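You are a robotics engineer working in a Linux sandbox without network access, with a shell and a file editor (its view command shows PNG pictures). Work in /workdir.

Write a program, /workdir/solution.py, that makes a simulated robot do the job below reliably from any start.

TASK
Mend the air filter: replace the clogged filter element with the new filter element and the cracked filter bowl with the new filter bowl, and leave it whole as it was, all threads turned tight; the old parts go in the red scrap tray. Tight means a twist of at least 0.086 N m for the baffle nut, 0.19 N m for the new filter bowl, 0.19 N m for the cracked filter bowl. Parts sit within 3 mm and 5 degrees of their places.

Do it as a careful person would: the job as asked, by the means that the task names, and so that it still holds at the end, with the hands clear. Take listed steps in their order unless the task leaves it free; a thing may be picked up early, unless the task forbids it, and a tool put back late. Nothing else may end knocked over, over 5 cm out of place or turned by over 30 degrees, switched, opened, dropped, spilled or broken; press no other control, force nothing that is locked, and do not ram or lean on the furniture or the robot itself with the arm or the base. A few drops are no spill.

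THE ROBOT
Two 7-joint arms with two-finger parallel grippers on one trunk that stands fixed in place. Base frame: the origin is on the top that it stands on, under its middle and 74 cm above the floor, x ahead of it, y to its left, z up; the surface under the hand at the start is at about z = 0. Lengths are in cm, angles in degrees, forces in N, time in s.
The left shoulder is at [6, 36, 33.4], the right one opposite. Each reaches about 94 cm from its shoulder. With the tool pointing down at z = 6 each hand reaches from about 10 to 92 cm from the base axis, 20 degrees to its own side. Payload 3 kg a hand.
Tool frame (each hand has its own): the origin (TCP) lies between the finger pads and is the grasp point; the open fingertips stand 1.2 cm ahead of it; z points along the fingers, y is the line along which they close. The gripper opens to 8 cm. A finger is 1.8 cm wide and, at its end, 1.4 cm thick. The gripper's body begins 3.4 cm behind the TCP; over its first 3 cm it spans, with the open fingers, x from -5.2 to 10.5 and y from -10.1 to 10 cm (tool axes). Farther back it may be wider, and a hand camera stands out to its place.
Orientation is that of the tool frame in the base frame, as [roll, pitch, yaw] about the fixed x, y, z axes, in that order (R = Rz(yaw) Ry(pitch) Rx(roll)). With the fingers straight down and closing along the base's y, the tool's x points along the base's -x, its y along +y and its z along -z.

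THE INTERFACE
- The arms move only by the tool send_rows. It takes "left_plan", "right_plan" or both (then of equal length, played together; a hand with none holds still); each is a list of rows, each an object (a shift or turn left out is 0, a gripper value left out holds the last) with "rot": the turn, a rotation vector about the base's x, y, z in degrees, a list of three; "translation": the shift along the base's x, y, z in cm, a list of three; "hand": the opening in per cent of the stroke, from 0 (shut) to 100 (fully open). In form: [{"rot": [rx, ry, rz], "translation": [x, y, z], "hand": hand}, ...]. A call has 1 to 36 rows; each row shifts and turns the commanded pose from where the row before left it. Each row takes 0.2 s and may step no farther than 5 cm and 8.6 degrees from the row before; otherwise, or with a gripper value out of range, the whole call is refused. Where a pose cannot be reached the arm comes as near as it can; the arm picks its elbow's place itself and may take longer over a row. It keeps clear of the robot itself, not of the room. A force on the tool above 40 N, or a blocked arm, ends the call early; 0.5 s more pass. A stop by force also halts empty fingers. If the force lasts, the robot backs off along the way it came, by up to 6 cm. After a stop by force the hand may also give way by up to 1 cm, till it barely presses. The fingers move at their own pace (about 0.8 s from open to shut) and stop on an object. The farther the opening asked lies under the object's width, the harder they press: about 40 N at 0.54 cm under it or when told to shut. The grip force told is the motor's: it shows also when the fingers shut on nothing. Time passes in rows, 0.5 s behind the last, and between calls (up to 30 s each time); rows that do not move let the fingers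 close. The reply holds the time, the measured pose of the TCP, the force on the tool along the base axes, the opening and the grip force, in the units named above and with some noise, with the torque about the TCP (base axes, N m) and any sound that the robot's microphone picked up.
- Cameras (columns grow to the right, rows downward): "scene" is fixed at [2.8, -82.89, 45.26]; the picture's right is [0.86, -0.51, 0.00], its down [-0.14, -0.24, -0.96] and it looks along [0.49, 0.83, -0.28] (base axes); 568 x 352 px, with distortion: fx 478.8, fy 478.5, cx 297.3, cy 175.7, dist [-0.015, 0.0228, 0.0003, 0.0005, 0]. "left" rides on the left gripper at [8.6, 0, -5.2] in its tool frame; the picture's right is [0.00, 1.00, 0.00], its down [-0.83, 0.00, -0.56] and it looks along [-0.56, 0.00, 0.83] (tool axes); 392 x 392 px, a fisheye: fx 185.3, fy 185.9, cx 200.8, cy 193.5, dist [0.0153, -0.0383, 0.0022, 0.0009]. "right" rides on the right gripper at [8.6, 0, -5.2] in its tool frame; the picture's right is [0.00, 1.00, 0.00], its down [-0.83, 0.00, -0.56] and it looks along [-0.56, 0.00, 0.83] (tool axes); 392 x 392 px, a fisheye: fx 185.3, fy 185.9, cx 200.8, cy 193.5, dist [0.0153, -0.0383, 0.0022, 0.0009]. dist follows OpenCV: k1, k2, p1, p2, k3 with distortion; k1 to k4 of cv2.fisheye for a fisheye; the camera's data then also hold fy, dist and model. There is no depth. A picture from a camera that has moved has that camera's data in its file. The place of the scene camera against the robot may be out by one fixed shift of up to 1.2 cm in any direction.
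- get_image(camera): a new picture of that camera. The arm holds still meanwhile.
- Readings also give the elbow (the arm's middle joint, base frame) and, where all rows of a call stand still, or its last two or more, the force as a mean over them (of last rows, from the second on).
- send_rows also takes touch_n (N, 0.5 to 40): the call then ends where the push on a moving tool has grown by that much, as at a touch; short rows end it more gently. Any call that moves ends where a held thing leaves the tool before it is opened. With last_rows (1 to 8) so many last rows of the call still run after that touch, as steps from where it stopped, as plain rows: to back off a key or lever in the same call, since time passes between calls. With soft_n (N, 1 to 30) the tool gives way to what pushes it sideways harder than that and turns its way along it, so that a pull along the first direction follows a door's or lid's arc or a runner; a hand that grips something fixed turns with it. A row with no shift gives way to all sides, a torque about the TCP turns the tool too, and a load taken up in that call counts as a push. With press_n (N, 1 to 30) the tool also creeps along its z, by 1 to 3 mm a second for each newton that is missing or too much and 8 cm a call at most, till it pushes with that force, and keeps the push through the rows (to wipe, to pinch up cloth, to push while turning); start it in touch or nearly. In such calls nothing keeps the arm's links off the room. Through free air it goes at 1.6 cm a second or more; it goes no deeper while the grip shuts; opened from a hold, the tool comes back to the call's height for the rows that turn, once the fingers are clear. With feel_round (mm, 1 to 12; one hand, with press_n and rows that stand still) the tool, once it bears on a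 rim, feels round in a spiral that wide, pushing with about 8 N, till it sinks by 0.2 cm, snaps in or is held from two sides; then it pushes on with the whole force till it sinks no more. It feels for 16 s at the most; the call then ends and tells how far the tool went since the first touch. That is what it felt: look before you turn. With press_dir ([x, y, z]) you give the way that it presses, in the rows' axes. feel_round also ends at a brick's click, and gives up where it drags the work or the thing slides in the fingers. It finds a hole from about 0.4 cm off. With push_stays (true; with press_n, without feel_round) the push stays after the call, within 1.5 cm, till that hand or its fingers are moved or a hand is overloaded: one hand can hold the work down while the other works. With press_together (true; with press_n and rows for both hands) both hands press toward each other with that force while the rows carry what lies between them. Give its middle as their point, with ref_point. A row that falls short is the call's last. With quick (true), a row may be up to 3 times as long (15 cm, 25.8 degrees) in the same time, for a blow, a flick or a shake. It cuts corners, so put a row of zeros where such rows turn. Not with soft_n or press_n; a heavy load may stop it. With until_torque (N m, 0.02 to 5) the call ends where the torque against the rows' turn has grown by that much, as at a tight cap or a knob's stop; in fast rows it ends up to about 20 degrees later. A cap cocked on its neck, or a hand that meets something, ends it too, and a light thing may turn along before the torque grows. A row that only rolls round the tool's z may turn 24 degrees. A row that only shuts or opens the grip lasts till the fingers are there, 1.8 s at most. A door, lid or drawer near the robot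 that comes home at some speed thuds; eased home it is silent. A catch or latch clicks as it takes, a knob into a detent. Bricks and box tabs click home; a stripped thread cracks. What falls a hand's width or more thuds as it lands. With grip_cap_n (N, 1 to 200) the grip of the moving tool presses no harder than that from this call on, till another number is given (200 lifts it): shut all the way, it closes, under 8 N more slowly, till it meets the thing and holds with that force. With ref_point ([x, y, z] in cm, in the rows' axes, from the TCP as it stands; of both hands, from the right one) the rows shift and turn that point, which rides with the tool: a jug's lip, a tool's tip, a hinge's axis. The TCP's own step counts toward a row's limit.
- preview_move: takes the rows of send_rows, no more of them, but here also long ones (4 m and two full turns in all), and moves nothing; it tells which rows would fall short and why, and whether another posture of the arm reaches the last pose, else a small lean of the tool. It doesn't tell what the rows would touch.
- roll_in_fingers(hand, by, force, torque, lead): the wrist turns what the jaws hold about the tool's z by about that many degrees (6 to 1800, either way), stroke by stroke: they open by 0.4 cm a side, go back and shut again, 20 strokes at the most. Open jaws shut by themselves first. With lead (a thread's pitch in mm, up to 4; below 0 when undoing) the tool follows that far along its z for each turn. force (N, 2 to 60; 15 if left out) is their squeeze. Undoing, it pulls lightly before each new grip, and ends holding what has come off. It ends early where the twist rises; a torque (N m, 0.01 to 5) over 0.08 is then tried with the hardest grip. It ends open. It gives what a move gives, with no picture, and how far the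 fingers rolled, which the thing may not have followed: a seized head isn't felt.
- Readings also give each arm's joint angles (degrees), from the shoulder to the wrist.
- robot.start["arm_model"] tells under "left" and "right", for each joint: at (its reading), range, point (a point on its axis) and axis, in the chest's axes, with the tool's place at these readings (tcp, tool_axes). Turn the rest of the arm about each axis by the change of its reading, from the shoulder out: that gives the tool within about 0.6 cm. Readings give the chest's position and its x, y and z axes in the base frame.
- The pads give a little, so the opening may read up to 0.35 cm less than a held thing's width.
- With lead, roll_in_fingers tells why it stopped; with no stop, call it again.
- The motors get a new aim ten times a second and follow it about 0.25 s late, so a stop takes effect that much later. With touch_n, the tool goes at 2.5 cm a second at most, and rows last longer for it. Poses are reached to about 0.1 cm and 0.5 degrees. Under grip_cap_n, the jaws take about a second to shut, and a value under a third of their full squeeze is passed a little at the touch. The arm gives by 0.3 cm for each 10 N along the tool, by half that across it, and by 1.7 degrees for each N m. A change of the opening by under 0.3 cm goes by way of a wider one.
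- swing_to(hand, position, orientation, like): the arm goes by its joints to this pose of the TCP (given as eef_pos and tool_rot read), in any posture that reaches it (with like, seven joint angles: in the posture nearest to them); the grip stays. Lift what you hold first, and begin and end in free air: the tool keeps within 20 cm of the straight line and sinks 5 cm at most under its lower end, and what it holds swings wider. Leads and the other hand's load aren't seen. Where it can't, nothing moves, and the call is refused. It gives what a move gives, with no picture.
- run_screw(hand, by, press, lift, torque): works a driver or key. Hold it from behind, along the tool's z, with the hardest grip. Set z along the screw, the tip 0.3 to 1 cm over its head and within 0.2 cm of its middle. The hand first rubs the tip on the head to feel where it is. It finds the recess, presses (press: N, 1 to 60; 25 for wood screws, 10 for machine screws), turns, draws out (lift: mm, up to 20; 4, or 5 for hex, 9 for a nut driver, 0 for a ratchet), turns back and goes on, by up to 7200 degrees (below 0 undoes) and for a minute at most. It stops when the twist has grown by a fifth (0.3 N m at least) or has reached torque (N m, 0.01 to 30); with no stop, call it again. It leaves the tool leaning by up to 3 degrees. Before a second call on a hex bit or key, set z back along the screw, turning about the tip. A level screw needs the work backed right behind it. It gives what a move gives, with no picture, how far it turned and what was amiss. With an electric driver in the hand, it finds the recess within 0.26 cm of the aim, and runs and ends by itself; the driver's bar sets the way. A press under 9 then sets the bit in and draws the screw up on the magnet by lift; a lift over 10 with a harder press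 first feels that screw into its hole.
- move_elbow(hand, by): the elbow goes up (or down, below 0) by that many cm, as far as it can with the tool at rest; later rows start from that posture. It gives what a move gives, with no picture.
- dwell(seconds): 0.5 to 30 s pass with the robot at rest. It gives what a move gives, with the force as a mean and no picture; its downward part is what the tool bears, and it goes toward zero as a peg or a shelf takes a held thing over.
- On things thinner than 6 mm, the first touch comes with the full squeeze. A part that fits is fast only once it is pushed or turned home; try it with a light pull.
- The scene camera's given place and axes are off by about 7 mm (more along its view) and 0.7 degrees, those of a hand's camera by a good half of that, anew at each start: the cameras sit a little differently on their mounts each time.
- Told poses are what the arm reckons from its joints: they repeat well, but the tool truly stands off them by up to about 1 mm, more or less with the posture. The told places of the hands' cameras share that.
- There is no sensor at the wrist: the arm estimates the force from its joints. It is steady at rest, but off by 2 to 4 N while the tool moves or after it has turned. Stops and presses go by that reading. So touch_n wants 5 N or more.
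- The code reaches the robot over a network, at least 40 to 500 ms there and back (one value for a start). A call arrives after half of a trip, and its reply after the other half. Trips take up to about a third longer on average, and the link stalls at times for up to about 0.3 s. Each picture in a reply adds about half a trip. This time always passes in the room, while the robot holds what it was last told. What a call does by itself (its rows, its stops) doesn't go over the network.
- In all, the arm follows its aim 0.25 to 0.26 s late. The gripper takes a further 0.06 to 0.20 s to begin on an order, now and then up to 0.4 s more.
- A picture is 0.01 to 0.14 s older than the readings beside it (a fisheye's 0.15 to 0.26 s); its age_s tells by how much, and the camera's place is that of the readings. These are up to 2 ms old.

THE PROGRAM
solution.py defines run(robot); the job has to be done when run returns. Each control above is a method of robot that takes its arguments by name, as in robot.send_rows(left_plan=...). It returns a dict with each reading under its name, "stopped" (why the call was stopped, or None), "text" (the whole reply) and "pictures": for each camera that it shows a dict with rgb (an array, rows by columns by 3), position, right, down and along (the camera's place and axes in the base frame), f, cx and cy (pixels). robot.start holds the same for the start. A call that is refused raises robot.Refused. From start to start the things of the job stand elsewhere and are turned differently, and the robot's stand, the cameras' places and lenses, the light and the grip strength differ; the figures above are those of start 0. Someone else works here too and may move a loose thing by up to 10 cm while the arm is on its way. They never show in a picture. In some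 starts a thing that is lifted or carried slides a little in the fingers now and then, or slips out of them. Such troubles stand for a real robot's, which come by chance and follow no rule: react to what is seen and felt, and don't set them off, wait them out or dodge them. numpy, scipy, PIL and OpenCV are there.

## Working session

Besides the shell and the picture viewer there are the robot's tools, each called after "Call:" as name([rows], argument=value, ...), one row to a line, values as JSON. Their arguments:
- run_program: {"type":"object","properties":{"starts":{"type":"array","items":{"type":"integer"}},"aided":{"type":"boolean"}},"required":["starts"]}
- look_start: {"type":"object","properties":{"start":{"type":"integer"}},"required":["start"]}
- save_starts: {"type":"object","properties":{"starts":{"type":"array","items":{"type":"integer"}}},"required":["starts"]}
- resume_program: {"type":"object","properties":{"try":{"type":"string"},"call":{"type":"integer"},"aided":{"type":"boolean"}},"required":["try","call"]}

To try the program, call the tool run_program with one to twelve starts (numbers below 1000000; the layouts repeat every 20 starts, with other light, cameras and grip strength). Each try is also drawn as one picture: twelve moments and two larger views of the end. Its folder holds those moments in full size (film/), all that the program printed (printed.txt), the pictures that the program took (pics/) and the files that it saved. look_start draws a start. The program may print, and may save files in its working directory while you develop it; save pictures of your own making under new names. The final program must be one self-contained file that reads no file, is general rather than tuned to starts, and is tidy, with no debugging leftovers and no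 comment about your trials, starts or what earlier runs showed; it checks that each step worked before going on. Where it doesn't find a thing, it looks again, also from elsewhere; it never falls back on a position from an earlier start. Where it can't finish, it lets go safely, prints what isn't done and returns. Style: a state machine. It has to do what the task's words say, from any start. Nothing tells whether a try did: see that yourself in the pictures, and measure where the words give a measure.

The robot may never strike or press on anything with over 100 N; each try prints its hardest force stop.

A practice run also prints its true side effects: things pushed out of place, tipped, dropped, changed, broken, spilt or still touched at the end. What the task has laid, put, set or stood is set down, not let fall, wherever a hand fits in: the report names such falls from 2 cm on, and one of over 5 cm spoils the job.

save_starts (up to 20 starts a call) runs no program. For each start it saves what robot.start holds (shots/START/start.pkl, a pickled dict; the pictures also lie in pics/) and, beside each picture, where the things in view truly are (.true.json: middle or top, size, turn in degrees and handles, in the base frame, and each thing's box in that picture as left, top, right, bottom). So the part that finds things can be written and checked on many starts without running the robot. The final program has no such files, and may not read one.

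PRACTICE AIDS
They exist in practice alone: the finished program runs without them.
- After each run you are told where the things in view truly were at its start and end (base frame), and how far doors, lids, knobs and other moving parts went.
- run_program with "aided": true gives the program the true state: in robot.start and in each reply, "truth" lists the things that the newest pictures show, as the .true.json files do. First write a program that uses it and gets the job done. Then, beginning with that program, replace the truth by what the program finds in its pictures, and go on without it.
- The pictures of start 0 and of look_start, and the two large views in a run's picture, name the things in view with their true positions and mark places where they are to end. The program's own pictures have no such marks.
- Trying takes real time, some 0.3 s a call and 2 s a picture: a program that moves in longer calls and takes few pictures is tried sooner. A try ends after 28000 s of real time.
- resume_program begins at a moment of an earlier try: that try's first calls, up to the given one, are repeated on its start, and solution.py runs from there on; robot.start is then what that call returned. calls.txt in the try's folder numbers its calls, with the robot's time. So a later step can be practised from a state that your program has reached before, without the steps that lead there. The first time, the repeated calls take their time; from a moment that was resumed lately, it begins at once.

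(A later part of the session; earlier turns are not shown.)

```bash
cd /workdir && ls src && wc -l src/*.py solution.py && head -32 runs/022_start124/log.txt | cut -c1-230; grep -B12 -m1 "Trouble" runs/022_start136/log.txt | cut -c1-260; grep -A2 -m1 "Trouble" runs/022_start136/log.txt | cut -c1-260
```

```text
a_head.py
b_truth.py
c_room.py
d_arm.py
e_plan.py
f_job.py
z_dev.py
  161 src/a_head.py
   52 src/b_truth.py
  112 src/c_room.py
  129 src/d_arm.py
  134 src/e_plan.py
  415 src/f_job.py
   72 src/z_dev.py
 1075 solution.py
 2150 total
== survey cracked filter bowl cpu 0
   1    3.5 l n13 [30.03, 41.93, 74.93] yaw -0 tilt 0 F [-1.6, -0.8, -1.5] Tz -0.07 w 7.99 0.0   
   2    4.6 r n1 [48.24, 5.55, 38.01] yaw 0 tilt 0 F [-1.1, 0.4, 0.4] Tz -0.08 w 7.99 0.1   
   3    6.7 r n6 [26.96, -0.03, 35.94] yaw 0 tilt 0 F [2.5, 0.1, -0.4] Tz 0.16 w 7.99 0.1   
   4 PIC p001 survey 
   5    9.2 r n5 [31.98, 17.99, 34.0] yaw 0 tilt 0 F [1.2, -0.5, -1.4] Tz -0.02 w 7.99 0.0   
   6 PIC p002 survey 
   7   12.8 r n9 [35.97, -14.06, 33.99] yaw 0 tilt 0 F [-0.5, -0.9, 0.9] Tz -0.05 w 7.99 0.1   
   8 PIC p003 survey 
== feel_axis cracked filter bowl cpu 0
      previews 10 failed 9: ght hand would fall short: row 4, 5, 6, 7, 8 (row 4: the arm would meet the other arm; short by 11.7 cm and 0.0 degrees; another posture of the arm reaches the last pose)
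  19   23.0 r n20 [17.06, 20.98, 22.21] yaw 135 tilt -0 F [-0.2, 1.4, -1.4] Tz 0.12 w 7.99 0.1   
  20   24.1 r n1 [17.1, 20.93, 22.21] yaw 135 tilt 0 F [-0.2, 1.7, -1.3] Tz 0.11 w 7.99 0.0   
  21 PIC p004 look cracked filter bowl  [17.0, 21.0, 13.3] yaw -90.0 tilt 0 z [9.0, 17.6]
  22   26.1 r n4 [17.12, 20.9, 22.19] yaw 98 tilt 0 F [-2.5, 3.0, -1.9] Tz 0.14 w 7.99 0.0   {'right hand out of reach, approached as far as the arm can': 'row 2 (row 2: the arm would meet the other arm; short by 0.0 cm and 9.0 de
Trouble: the arm was stopped on its way
== recover cracked filter bowl cpu 1
  23   27.4 r n1 [17.11, 20.9, 22.18] yaw 99 tilt 0 F [-2.6, 3.1, -1.9] Tz 0.1 w 7.99 0.1   
  24   28.6 r n1 [17.11, 20.9, 22.18] yaw 99 tilt 0 F [-2.7, 2.9, -1.8] Tz 0.11 w 7.99 0.1   {'right hand out of reach, approached as far as the arm can': 'row 1 (row 1: the arm would meet the other arm; short by 0.8 cm and 0.0 de
  25 PIC p005 look 
== unscrew cracked filter bowl cpu 1
  26   30.8 r n1 [17.11, 20.9, 22.18] yaw 99 tilt 0 F [-2.4, 3.0, -1.6] Tz 0.11 w 5.59 0.0   
Trouble: there is no way for the arm
      previews 4 failed 4: right hand would fall short: row 6 (row 6: the arm would meet the other arm; short by 3.2 cm and 0.0 degrees; no clear posture reaches the last pose from here)
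== recover cracked filter bowl cpu 1
      previews 4 failed 4: right hand would fall short: row 6 (row 6: the arm would meet the other arm; short by 3.2 cm and 0.0 degrees; no clear posture reaches the last pose from here)
  31   34.0 r n1 [17.11, 20.9, 22.18] yaw 99 tilt 0 F [-2.5, 2.9, -1.5] Tz 0.1 w 6.81 0.0   
  32   35.1 r n1 [17.11, 20.9, 22.18] yaw 99 tilt 0 F [-2.7, 3.2, -1.7] Tz 0.07 w 6.81 0.2   {'right hand out of reach, approached as far as the arm can': 'row 1 (row 1: the arm would meet the other arm; short by 0.8 cm and 0.0 de
  33 PIC p006 look 
== unscrew cracked filter bowl cpu 1
  34   37.0 r n1 [17.11, 20.9, 22.18] yaw 99 tilt 0 F [-2.7, 3.2, -1.9] Tz 0.13 w 5.59 0.0   
Trouble: there is no way for the arm
 196  289.7 r n2 [11.89, 6.03, 18.1] yaw 75 tilt 0 F [0.3, 0.5, -2.8] Tz -0.26 w 5.17 0.1   
 197 PIC p035 look new filter element  [12.0, 6.0, 12.0] yaw 117.0 tilt 0 z [10.4, 13.6]
== start_thread baffle nut cpu 6
== fetch baffle nut cpu 6
 199  292.4 r n8 [18.11, 24.01, 11.47] yaw 105 tilt 0 F [0.2, -0.1, 0.3] Tz 0.02 w 4.66 0.1   
 200 PIC p036 look baffle nut  [18.1, 24.0, 0.8] yaw 17.0 tilt 0 z [0.0, 1.6]
 201  293.4 r n1 [18.1, 23.99, 11.48] yaw 105 tilt 0 F [-0.7, 0.5, 0.0] Tz 0.02 w 4.66 0.0   
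 202  297.9 r n20 [18.12, 24.01, 1.63] yaw 105 tilt 0 F [1.1, -0.4, 0.4] Tz 0.06 w 4.66 0.1 {'touch_n': 8.0}  
 203 PIC p037 between baffle nut  [10.4, 26.9, 0.8] yaw 23.0 tilt 0 z [0.0, 1.6]
 204  299.2 r n3 [18.12, 23.99, 11.48] yaw 105 tilt 0 F [1.0, -0.3, -1.8] Tz 0.03 w 4.66 0.0   
 205 PIC p038 look baffle nut  [10.4, 26.9, 0.8] yaw 23.0 tilt 0 z [0.0, 1.6]
### MOVED baffle nut [18.1 24.   0. ] [10.4 26.9  0. ]
Trouble: the baffle nut is out of reach
Trouble: the baffle nut is out of reach
      previews 42 failed 42: right hand would fall short: row 7, 8, 9 (row 7: the arm would meet the robot's body; short by 5.2 cm and 0.0 degrees; no clear posture reaches the last pose from here)
== recover baffle nut cpu 8
```

```bash
cd /workdir && grep -B7 -A5 -m1 "Trouble" runs/022_start134/log.txt | cut -c1-200; grep -B8 -A3 "MOVED" runs/022_start138/log.txt | cut -c1-170; grep -B5 -A2 "MOVED" runs/022_start129/log.txt | cut -c1-170; grep -h "fingers rolled" runs/022_*/log.txt | sed 's/.*Tz/Tz/; s/{.hand.*lead//; s/STOP the twist at the wrist rose to the torque asked for/TW/' | tr '\n' ' ' | sed "s/'fingers rolled'://g; s/'strokes'://g; s/Tz [-0-9.]* w [0-9.]* [0-9.]* //g" | cut -c1-1500
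```

```text
  79  186.0 r n1 [17.02, 11.03, 17.47] yaw 180 tilt 0 F [0.7, -2.5, 1.5] Tz -0.11 w 2.11 32.9   
== set_aside baffle nut cpu 1
  81  191.5 r n18 [44.05, -32.04, 5.65] yaw 90 tilt 0 F [0.5, -2.0, 0.6] Tz -0.23 w 2.11 33.3   
  82 PIC p017 put baffle nut  [44.0, -32.1, 4.8] yaw -173.0 tilt 0 z [4.0, 5.6] INHAND [ 0.14  0.05 -0.05]
  83 PIC p018 held baffle nut  [44.0, -32.1, 4.8] yaw -173.0 tilt 0 z [4.0, 5.6] INHAND [ 0.14  0.05 -0.05]
  84  194.6 r n6 [44.07, -32.05, 2.87] yaw 90 tilt -0 F [0.3, 2.0, -0.5] Tz 0.15 w 0.0 19.1 {'touch_n': 8.0}  
  85  195.6 r n9 [44.06, -32.06, 2.87] yaw 90 tilt -0 F [-0.3, -0.4, 0.7] Tz -0.06 w 0.0 25.4 {'touch_n': 8.0} STOP stopped in row 1 (right hand): the held thing left the tool; the commanded pose is n
Trouble: the baffle nut has left the fingers
== recover baffle nut cpu 1
  86  197.1 r n1 [44.06, -32.05, 2.87] yaw 90 tilt -0 F [-0.4, -0.4, 0.5] Tz -0.05 w 3.41 0.0   
  87  199.3 r n6 [44.09, -32.05, 13.58] yaw 90 tilt -0 F [-0.3, 0.8, 0.4] Tz -0.12 w 3.41 0.1   
  88 PIC p019 look 
### MOVED baffle nut [17.02 10.99 14.53] [ 44.  -32.1   0. ]
 105 PIC p023 look clogged filter element  [23.8, -15.5, 2.0] yaw -105.0 tilt 0 z [0.4, 3.6]
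== scrap clogged filter element cpu 3
== scrap cracked filter bowl cpu 3
 107  210.6 r n19 [30.06, -0.03, 39.98] yaw -0 tilt -0 F [2.2, 0.0, -1.5] Tz 0.13 w 3.78 0.0   
 108  215.0 r n19 [29.93, -42.1, 74.94] yaw 0 tilt 0 F [1.9, -0.7, -0.6] Tz 0.21 w 3.78 0.0   
 109  219.1 l n17 [29.94, -0.03, 39.96] yaw 0 tilt 0 F [0.3, -0.4, -2.7] Tz -0.05 w 7.99 0.2   
 112  224.5 l n20 [42.1, -12.12, 12.74] yaw -90 tilt -0 F [-0.2, 1.7, -0.4] Tz 0.09 w 7.0 0.1   
 113 PIC p024 look cracked filter bowl  [36.6, -13.4, 4.3] yaw 1.0 tilt 0 z [0.0, 8.6]
### MOVED cracked filter bowl [ 42.1 -12.    0. ] [ 36.6 -13.4   0. ]
 116  226.6 l n3 [36.56, -13.4, 12.74] yaw -90 tilt -0 F [0.7, 3.6, -0.8] Tz 0.2 w 7.0 0.0   
 117 PIC p025 look cracked filter bowl  [32.4, -14.6, 4.3] yaw 0.0 tilt 0 z [0.0, 8.6]
### MOVED cracked filter bowl [ 36.6 -13.4   0. ] [ 32.4 -14.6   0. ]
 120  229.7 l n9 [32.39, -14.56, 12.78] yaw -150 tilt -0 F [1.4, 2.0, -1.7] Tz 0.14 w 7.0 0.1   
 121 PIC p026 look cracked filter bowl  [32.4, -14.6, 4.3] yaw 0.0 tilt 0 z [0.0, 8.6]
 122  230.6 l n1 [32.41, -14.57, 12.79] yaw -150 tilt 0 F [1.7, 2.1, -1.1] Tz 0.14 w 7.0 0.0   
 107 PIC p023 look clogged filter element  [30.8, -8.0, 2.0] yaw -90.0 tilt 0 z [0.4, 3.6]
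== scrap clogged filter element cpu 2
== scrap cracked filter bowl cpu 2
 110  219.2 r n8 [48.02, -21.94, 12.74] yaw 90 tilt 0 F [-1.4, 1.0, 0.4] Tz -0.08 w 6.97 0.0   
 111 PIC p024 look cracked filter bowl  [51.4, -31.1, 4.3] yaw 1.0 tilt 0 z [0.0, 8.6]
### MOVED cracked filter bowl [ 48.  -21.9   0. ] [ 51.4 -31.1   0. ]
 114  222.6 r n9 [51.42, -31.11, 12.77] yaw 30 tilt -0 F [-0.7, 2.0, -0.9] Tz -0.03 w 6.97 0.1   
 115 PIC p025 look cracked filter bowl  [51.4, -31.1, 4.3] yaw 1.0 tilt 0 z [0.0, 8.6]
': 1.0} TW { 185.0,  4} ': 1.0} TW { 2.0,  2} ': 2.0} TW { 159.0,  4} ': 2.0} TW { 1.0,  2} ': 1.0} TW { 182.0,  3} ': 1.0} TW { 64.0,  3} ': 1.0} TW { 1.0,  2} ': 2.0} TW { 163.0,  3} ': 2.0} TW { 1.0,  2} ': 1.0} TW { 185.0,  4} ': 1.0} TW { 2.0,  2} ': 2.0} TW { 159.0,  4} ': 2.0} TW { 1.0,  2} ': 1.0} TW { 208.0,  4} ': 1.0} TW { 2.0,  2} ': 2.0} TW { 174.0,  4} ': 2.0} TW { 2.0,  2} ': 1.0} TW { 202.0,  4} ': 1.0} TW { 14.0,  2} ': 2.0} TW { 165.0,  4} ': 2.0} TW { 2.0,  2} ': 1.0} TW { 165.0,  4} ': 1.0} TW { 1.0,  2} ': 2.0} TW { 165.0,  4} ': 2.0} TW { 1.0,  2} ': 1.0} TW { 174.0,  4} ': 1.0} TW { 2.0,  2} ': 2.0} TW { 174.0,  4} ': 2.0} TW { 1.0,  2} ': 1.0} TW { 191.0,  4} ': 1.0} TW { 2.0,  2} ': 2.0} TW { 175.0,  4} ': 2.0} TW { 2.0,  2} ': 1.0} TW { 169.0,  4} ': 1.0} TW { 2.0,  2} ': 2.0} TW { 175.0,  4} ': 2.0} TW { 1.0,  2} ': 1.0} TW { 217.0,  3} ': 1.0} TW { 1.0,  2} ': 2.0} TW { 155.0,  4} ': 2.0} TW { 1.0,  2} 
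```

```bash
cd /workdir; ls; ls src tmp; wc -l src/*; cat build_aided.sh; cat src/a_head.py src/b_truth.py
```

```text
build_aided.sh
old
pics
runs
shots
solution.py
src
start0
tmp
src:
a_head.py
b_truth.py
c_room.py
d_arm.py
e_plan.py
f_job.py
z_dev.py

tmp:
a.png
b.png
base.py
cmp.py
dbg.py
geo.py
m.py
m0.png
m1.png
mock.py
mont.py
show.sh
  161 src/a_head.py
   52 src/b_truth.py
  112 src/c_room.py
  129 src/d_arm.py
  134 src/e_plan.py
  415 src/f_job.py
   72 src/z_dev.py
 1075 total
cd /workdir; cat src/a_head.py src/b_truth.py src/c_room.py src/d_arm.py src/e_plan.py src/f_job.py src/z_dev.py > solution.py
"""Mends the air filter: new element, new bowl, old parts into the scrap tray.

Lengths are in cm, angles in degrees, forces in N and twists in N m. A pose of a hand is the
array [x, y, z, yaw, tilt]: the fingers point down, the hand is turned by yaw about the
vertical and then leans by tilt about the line along which the fingers close.
"""
from dataclasses import dataclass, field
from enum import Enum, auto
from itertools import islice, product

import cv2
import numpy as np
from scipy.optimize import least_squares, minimize
from scipy.spatial.transform import Rotation

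UP = np.array([0.0, 0.0, 1.0])


class Trouble(Exception):
    """A step did not work."""


class Dropped(Trouble):
    """The held part has left the fingers."""


# ---------------------------------------------------------------------------- the things

@dataclass(frozen=True)
class Shape:
    """A round part. Heights count from its foot, the end that faces the filter."""
    sections: tuple      # (radius, from, to) of the cylinders that make it up
    width: float         # where the fingers hold it
    grip: float          # height of the grasp point
    opening: float       # of the fingers when they come for it
    squeeze: float
    seat: float          # height of the foot above the table when it is home on the filter
    clear: float         # the same where it has come clear of the filter
    pitch: float = 0.0
    thread: float = 0.0  # how far above the seat the thread takes hold
    twist: float = 0.0   # that it is tightened with: the least asked for, and a margin

    @property
    def radius(self):
        return self.sections[0][0]

    @property
    def height(self):
        return self.sections[-1][2]


BOWL = Shape(sections=((2.2, 0.0, 7.0), (0.65, 7.0, 7.6), (0.35, 7.6, 8.6)), width=4.4, grip=5.75,
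             opening=7.0, squeeze=22, seat=9.0, clear=16.4, pitch=0.2, thread=0.55, twist=0.3)
NUT = Shape(sections=((1.65, 0.0, 0.3), (1.08, 0.3, 1.6)), width=2.15, grip=1.7,
            opening=4.6, squeeze=22, seat=13.6, clear=15.8, pitch=0.1, thread=0.62, twist=0.15)
ELEMENT = Shape(sections=((1.3, 0.0, 3.2),), width=2.6, grip=2.4,
                opening=5.2, squeeze=15, seat=10.4, clear=15.7)

TRAY_INSIDE = np.array([7.1, 6.1])   # half sides
TRAY_WALL, TRAY_RIM, TRAY_FLOOR = 0.4, 2.5, 0.4
LEAFLET_HALF_WIDTH, LEAFLET_DEPTH, LEAFLET_HEIGHT, LEAFLET_LEAN = 21.0, 19.3, 26.5, 13.4
HOUSING_RADIUS, HOUSING_TOP = 4.6, 9.6


def heading(yaw):
    """The level unit vector at this angle from the base's x."""
    return np.array([np.cos(np.radians(yaw)), np.sin(np.radians(yaw)), 0.0])


def to_local(points, flat):
    """Points in the axes of a thing that stands at flat = [x, y, yaw]."""
    axes = np.array([heading(flat[2]), heading(flat[2] + 90), UP])
    return (points - [flat[0], flat[1], 0.0]) @ axes.T


def from_local(points, flat):
    axes = np.array([heading(flat[2]), heading(flat[2] + 90), UP])
    return np.asarray(points) @ axes + [flat[0], flat[1], 0.0]


def circle(axis, count):
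    """Unit vectors all round the axis."""
    first = np.cross(axis, [1.0, 0, 0] if abs(axis[0]) < 0.8 else [0, 1.0, 0])
    first /= np.linalg.norm(first)
    angles = np.linspace(0, 2 * np.pi, count, endpoint=False)[:, None]
    return np.cos(angles) * first + np.sin(angles) * np.cross(axis, first)


def rims(shape, foot, axis):
    """Points on the edges of a part."""
    return np.vstack([foot + axis * height + circle(axis, 12) * radius
                      for radius, *heights in shape.sections for height in heights])


def make_pose(point, yaw, tilt=0.0):
    return np.array([*point, yaw, tilt], float)


def raised(pose, by):
    return pose + [0, 0, by, 0, 0]


def at_height(pose, z):
    return raised(pose, z - pose[2])


def tool_frame(poses):
    """The orientation of the tool at one pose or at each of many."""
    poses = np.asarray(poses)
    angles = np.stack([poses[..., 3], 180.0 - poses[..., 4]], -1)
    return Rotation.from_euler('ZY', angles, degrees=True)


class Place(Enum):
    FILTER = auto()
    TABLE = auto()
    TRAY = auto()
    HAND = auto()
    UNKNOWN = auto()


@dataclass(eq=False)
class Part:
    name: str
    shape: Shape
    place: Place
    foot: np.ndarray = None
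    axis: np.ndarray = field(default_factory=UP.copy)

    @property
    def upright(self):
        return self.axis[2] > 0.97

    @property
    def middle(self):
        return self.foot + self.axis * self.shape.height / 2


@dataclass
class Load:
    """A part in the fingers, with its foot and its axis in the tool's frame."""
    part: Part
    foot: np.ndarray
    axis: np.ndarray

    @classmethod
    def gripped(cls, part, pose):
        back = tool_frame(pose).inv()
        return cls(part, back.apply(part.foot - pose[:3]) * [1, 0, 1], back.apply(part.axis))

    def placed(self, pose):
        """Its foot and its axis while the hand is at the pose."""
        frame = tool_frame(pose)
        return pose[:3] + frame.apply(self.foot), frame.apply(self.axis)

    def pose_over(self, spot, yaw, tilt=0.0):
        """The pose of the hand at which its middle is over the spot and its lowest edge at that height."""
        shape = self.part.shape
        foot, axis = self.placed(make_pose([0, 0, 0], yaw, tilt))
        middle = foot + axis * shape.height / 2
        return make_pose(spot - np.array([*middle[:2], rims(shape, foot, axis)[:, 2].min()]), yaw, tilt)


class Eyes:
    """stand-in: uses the truth"""
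    def __init__(self, robot, room):
        self.robot, self.room = robot, room
    def snap(self, arm, tag, part=None):
        self.robot.tag = tag + (' ' + part.name if part else '')
        r = self.robot.get_image(camera=arm.side)
        return {t['name']: t for t in r['truth']}
    def update(self, T, arm):
        room, moved = self.room, False
        for p in room.parts:
            t = T.get(p.name)
            if t and p.place in (Place.TABLE, Place.TRAY, Place.UNKNOWN) and t['tilt'] < 5:
                foot = np.array([*t['centre'][:2], t['foot_top_z'][0]])
                if p.foot is not None and np.linalg.norm(foot - p.foot) > 0.5:
                    print('### MOVED', p.name, p.foot, foot); moved = True
                p.foot, p.axis = foot, UP
                p.place = Place.FILTER if foot[2] > 5 else Place.TRAY if foot[2] > 0.2 else Place.TABLE
            elif t and p.place in (Place.TABLE, Place.TRAY, Place.UNKNOWN): print('### LYING', t)
        if room.filter is None and room.old_bowl.name in T:
            room.set_filter(np.array(T[room.old_bowl.name]['centre'][:2]) + [0.1, -0.1]); room.far_edge = room.filter[0] + 40
        t = T.get('red scrap tray')
        if t:
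            tray = np.array([*t.get('top', t.get('centre'))[:2], t['yaw']])
            if room.tray is not None and np.abs(tray - room.tray).max() > 0.8:
                print('### MOVED tray', room.tray, tray); moved = True
            room.tray = tray
        t = T.get('leaflet')
        if t:
            yaw = t['yaw'] + 90
            room.leaflet = np.array([*(np.array(t['centre']) - heading(yaw) * 9.65)[:2], yaw])
        return moved
    def survey(self, arm): self.update(self.snap(arm, 'survey'), arm)
    def look(self, arm, part=None):
        if arm.load: return self.update(self.snap(arm, 'put', arm.load.part), arm)
        return self.update(self.snap(arm, 'look', part), arm)
    def note_hold(self, arm): self.snap(arm, 'held', arm.load.part)
    def calibrate(self, arm, part): self.snap(arm, 'calib', part)
    def is_between_fingers(self, arm, part):
        t = self.snap(arm, 'between', part).get(part.name)
        return bool(t) and np.linalg.norm(np.array(t['centre'][:2]) - arm.position[:2]) < 0.5
    def check_hold(self, arm):
        load = arm.load
        t = self.snap(arm, 'held', load.part).get(load.part.name)
        if t:
            foot = arm.orientation.inv().apply(np.array([*t['centre'][:2], t['foot_top_z'][0]]) - arm.position)
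            if np.linalg.norm(foot - load.foot) > 0.2: load.foot = foot
    def search(self, arm, part):
        self.update(self.snap(arm, 'search', part), arm)
        return part.place != Place.UNKNOWN
```

```bash
cd /workdir; cat src/c_room.py src/d_arm.py
```

```text
# ---------------------------------------------------------------------------- keeping clear

def grid(xs, ys, zs, radius=0.0):
    return np.array([[x, y, z, radius] for x, y, z in product(xs, ys, zs)])


ACROSS_HAND = np.linspace(-10.1, 10.1, 14)
HAND_BODY = np.vstack([
    grid([-2.4, 0.0, 2.4], ACROSS_HAND, [-3.4]),
    grid([-2.6, 2.6], ACROSS_HAND, [-6.5]),
    grid([-3.1, 3.1], ACROSS_HAND[[0, 3, 10, 13]], [-10.0, -14.0]),
    grid([-5.2, -3.8], [-1.7, 0.0, 1.7], [-4.5, -8.3]),                 # the box behind
    grid([4.5, 6.2, 7.8, 9.3, 10.8], [-1.5, 1.5], [-4.6, -8.3]),        # the camera
    grid([0.0], [0.0], [-13.0, -17.0, -21.0], radius=5.0)])
WRIST_BEHIND, WRIST_OFFSET, WRIST_RADIUS = 20.7, 8.8, 6.5


def hand_balls(poses, opening, shoulder):
    """Balls that cover the hand and the wrist at each pose: their middles and their radii."""
    inner = opening / 2
    balls = np.vstack([HAND_BODY] + [
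        grid([-0.9, 0.9], [side * inner, side * (inner + thick)], [z])
        for side in (-1, 1) for z, thick in ((1.2, 1.4), (-0.8, 1.9), (-2.4, 2.8))])
    frames = tool_frame(poses).as_matrix()
    middles = poses[:, None, :3] + balls[:, :3] @ frames.transpose(0, 2, 1)
    wrist = poses[:, :3] - WRIST_BEHIND * frames[:, :, 2]
    inward = (shoulder - wrist) * [1, 1, 0]
    wrist = wrist + WRIST_OFFSET * inward / np.linalg.norm(inward, axis=1, keepdims=True)
    return np.concatenate([middles, wrist[:, None]], 1), np.append(balls[:, 3], WRIST_RADIUS)


def prism_gap(side, above):
    return np.hypot(np.maximum(side, 0), np.maximum(above, 0)) + np.minimum(np.maximum(side, above), 0)


def post_gap(points, middle, radius, top):
    side = np.hypot(points[..., 0] - middle[0], points[..., 1] - middle[1]) - radius
    return prism_gap(side, points[..., 2] - top)


def robot_gap(points):
    """The distance from each point to the robot's mast, its foot and bracket, and the arms' bases."""
    bracket = prism_gap((np.abs(points[..., :2]) - [8.0, 2.2]).max(-1), np.abs(points[..., 2] - 9.0) - 1.5)
    return np.min([bracket, post_gap(points, (0, 0), 4.4, 10.0), post_gap(points, (0, 0), 1.7, 200.0),
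                   post_gap(points, (6, 36), 7.0, 40.0), post_gap(points, (6, -36), 7.0, 40.0)], 0)


class Room:
    """What stands on the table, as far as it is known."""

    def __init__(self):
        self.old_bowl = Part('cracked filter bowl', BOWL, Place.FILTER)
        self.nut = Part('baffle nut', NUT, Place.FILTER)
        self.old_element = Part('clogged filter element', ELEMENT, Place.FILTER)
        self.new_element = Part('new filter element', ELEMENT, Place.UNKNOWN)
        self.new_bowl = Part('new filter bowl', BOWL, Place.UNKNOWN)
        self.parts = [self.old_bowl, self.nut, self.old_element, self.new_element, self.new_bowl]
        self.filter = None   # [x, y] of its axis
        self.tray = None     # [x, y, yaw] of its middle and long side
        self.leaflet = None  # [x, y, yaw] of the middle of its front edge, facing inward
        self.far_edge = 99.0  # x at which the mat ends, before the wall

    def set_filter(self, axis):
        self.filter = np.array(axis)
        for part in self.parts:
            if part.place == Place.FILTER:
                part.foot = self.on_axis(part.shape.seat)

    def on_axis(self, z):
        return np.array([*self.filter, z])

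    def outside_tray(self, points):
        return (np.abs(to_local(points, self.tray)[..., :2]) - TRAY_INSIDE).max(-1)

    def gaps(self, points, but=None):
        """The distance from each point to the nearest thing other than the given part."""
        gaps = [self.far_edge + 1.0 - points[..., 0]]
        if self.filter is not None:
            gaps += [post_gap(points, self.filter, HOUSING_RADIUS, HOUSING_TOP),
                     post_gap(points, self.filter, 6.5, 0.6)]
            if but is None or but.place != Place.FILTER:
                top = max([NUT.seat + NUT.height] + [part.shape.seat + part.shape.height
                                                     for part in self.parts if part.place == Place.FILTER])
                gaps.append(post_gap(points, self.filter, BOWL.radius, top))
        for part in self.parts:
            if part is not but and part.place in (Place.TABLE, Place.TRAY):
                edge = rims(part.shape, part.foot, part.axis)
                radius = np.linalg.norm((edge - part.middle)[:, :2], axis=1).max()
                gaps.append(post_gap(points, part.middle, radius, edge[:, 2].max()))
        if self.tray is not None:
            wall = np.abs(self.outside_tray(points) - TRAY_WALL / 2) - TRAY_WALL / 2
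            gaps.append(prism_gap(wall, points[..., 2] - TRAY_RIM))
        if self.leaflet is not None:
            depth, across, z = np.moveaxis(to_local(points, self.leaflet), -1, 0)
            face = (z * LEAFLET_LEAN - depth * LEAFLET_HEIGHT) / np.hypot(LEAFLET_LEAN, LEAFLET_HEIGHT)
            profile = np.max([face, z - LEAFLET_HEIGHT, depth - LEAFLET_DEPTH], 0)
            gaps.append(prism_gap(np.abs(across) - LEAFLET_HALF_WIDTH, profile))
        return np.min(gaps, 0)

    def clearance(self, arm, poses, opening, but=None, load=None):
        """At each pose: how far the hand and its load stay from the things, and the hand from the robot."""
        poses = np.atleast_2d(poses)
        middles, radii = hand_balls(poses, opening, arm.shoulder)
        gaps = (self.gaps(middles, but) - radii).min(1)
        gaps = np.minimum(gaps, 3 * middles[:, :len(HAND_BODY), 2].min(1))
        if load is not None:
            edge = rims(load.part.shape, load.foot, load.axis)
            edge = poses[:, None, :3] + edge @ tool_frame(poses).as_matrix().transpose(0, 2, 1)
            gaps = np.minimum(gaps, np.minimum(self.gaps(edge, load.part), robot_gap(edge)).min(1))
        return gaps, (robot_gap(middles) - radii).min(1)


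# ---------------------------------------------------------------------------- moving

STILL = {}
FULL_OPENING = 8.0
ROLL_TURN, ROLL_SHIFT = 23.0, 0.02   # the most for a row that rolls about the fingers


def fingers(opening):
    return {'hand': float(np.clip(100 * opening / FULL_OPENING, 0, 100))}


def between(start, goal, count):
    return start + np.linspace(0, 1, count + 1)[1:, None] * (goal - start)


class Arm:
    """One arm. It keeps track of the pose that it has been told to take."""

    def __init__(self, robot, side):
        self.robot, self.side = robot, side
        self.sign = 1 if side == 'left' else -1
        self.shoulder = np.array([6.0, 36.0 * self.sign, 33.4])
        self.easy_yaw = -90.0 * self.sign
        self.yaws = self.easy_yaw + np.arange(-135, 136, 15)
        self.reading = robot.start
        self.opening = FULL_OPENING
        self.load = None
        self.aim, self.frame = self.pose, self.orientation

    def read(self, name):
        return self.reading[f'{self.side}_{name}']

    @property
    def position(self):
        return np.array(self.read('eef_pos'), float)

    @property
    def orientation(self):
        return Rotation.from_euler('xyz', self.read('tool_rot'), degrees=True)

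    @property
    def pose(self):
        """The measured pose."""
        axes = self.orientation.as_matrix()
        yaw = np.degrees(np.arctan2(-axes[0, 1], axes[1, 1]))
        yaw = self.easy_yaw + (yaw - self.easy_yaw + 180) % 360 - 180
        return make_pose(self.position, yaw, np.degrees(np.arctan2(-axes[2, 0], -axes[2, 2])))

    def adopt_reading(self):
        """Takes the measured pose as the one aimed at, as the robot does after a stop."""
        self.aim, self.frame = self.pose, self.orientation

    def rows(self, steps, stride, swing):
        """The rows for these steps (poses, or rows given as they are), each with the aim after it."""
        rows, aim, frame = [], self.aim, self.frame
        for step in steps:
            if isinstance(step, dict):
                rows.append((step, aim, frame))
                continue
            shift, turn = np.linalg.norm((step - aim)[:3]), np.hypot(*(step - aim)[3:])
            count = max(shift / stride, turn / swing)
            if abs(step[4]) + abs(aim[4]) < 0.5:
                count = min(count, max(shift / ROLL_SHIFT, turn / ROLL_TURN))
            for pose in between(aim, step, max(int(np.ceil(count - 0.01)), 1)):
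                translation = np.round((pose - aim)[:3], 2)
                rot = np.round((tool_frame(pose) * frame.inv()).as_rotvec(degrees=True), 2)
                aim = make_pose(aim[:3] + translation, *pose[3:])
                frame = Rotation.from_rotvec(rot, degrees=True) * frame
                rows.append(({'translation': translation.tolist(), 'rot': rot.tolist()}, aim, frame))
        return rows

    def reaches(self, path):
        plan = [row for row, _, _ in self.rows(path, stride=100, swing=60)]
        try:
            return 'every row is in reach' in self.robot.preview_move(**{f'{self.side}_plan': plan})
        except self.robot.Refused:
            return False

    def move(self, *steps, stride=4.0, **options):
        """Goes through the steps. Tells whether it came to their end."""
        rows = self.rows(steps, stride, swing=7.5)
        for first in range(0, len(rows), 36):
            batch = rows[first:first + 36]
            self.reading = self.robot.send_rows(**{f'{self.side}_plan': [row for row, _, _ in batch]}, **options)
            _, aim, frame = batch[-1]
            if self.reading['stopped'] or any('out of reach' in key for key in self.reading):
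                straight_down = np.abs((aim - self.aim)[[0, 1, 3, 4]]).max() < 0.02
                if straight_down and 'touch_n' in options and 'changed' in str(self.reading['stopped']):
                    self.aim = at_height(self.aim, self.position[2])
                else:
                    self.adopt_reading()
                return False
            self.aim, self.frame = aim, frame
        return True

    def trim(self):
        """In free air: corrects the aim by a share of what the measured place is off it."""
        self.aim = self.aim + [*(0.35 * (self.position - self.aim[:3])), 0, 0]

    def open(self, opening):
        self.opening = opening
        self.move(fingers(opening))

    def shut(self, squeeze):
        """Shuts the fingers and gives the width of what they hold."""
        self.move(fingers(0), STILL, grip_cap_n=squeeze)
        return self.read('width')

    def lower(self, z, gently_from=0.8, touch=8.0):
        """Goes straight down, feeling its way. Tells whether it got there untouched."""
        for goal, stride in ((z + gently_from, 0.5), (z, 0.15)):
            if self.aim[2] > goal + 0.02 and not self.move(at_height(self.aim, goal), stride=stride, touch_n=touch):
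                return False
        return True

    def follows_pull(self):
        """Pulls lightly at what the fingers hold; a part on its thread stays where it is."""
        height, force = self.position[2], self.read('force')[2]
        self.move(at_height(self.aim, height + 0.38), STILL)
        return self.position[2] - height > 0.2 and force - self.read('force')[2] < 4.0

    def turn_home(self, shape):
        """Turns the part between the fingers until the twist rises. Tells whether it was tight already."""
        self.reading = self.robot.roll_in_fingers(hand=self.side, by=400, force=shape.squeeze,
                                                  torque=shape.twist, lead=10 * shape.pitch)
        self.adopt_reading()
        return 'twist' in str(self.reading['stopped']) and abs(self.reading.get('fingers rolled', 0)) < 15
```

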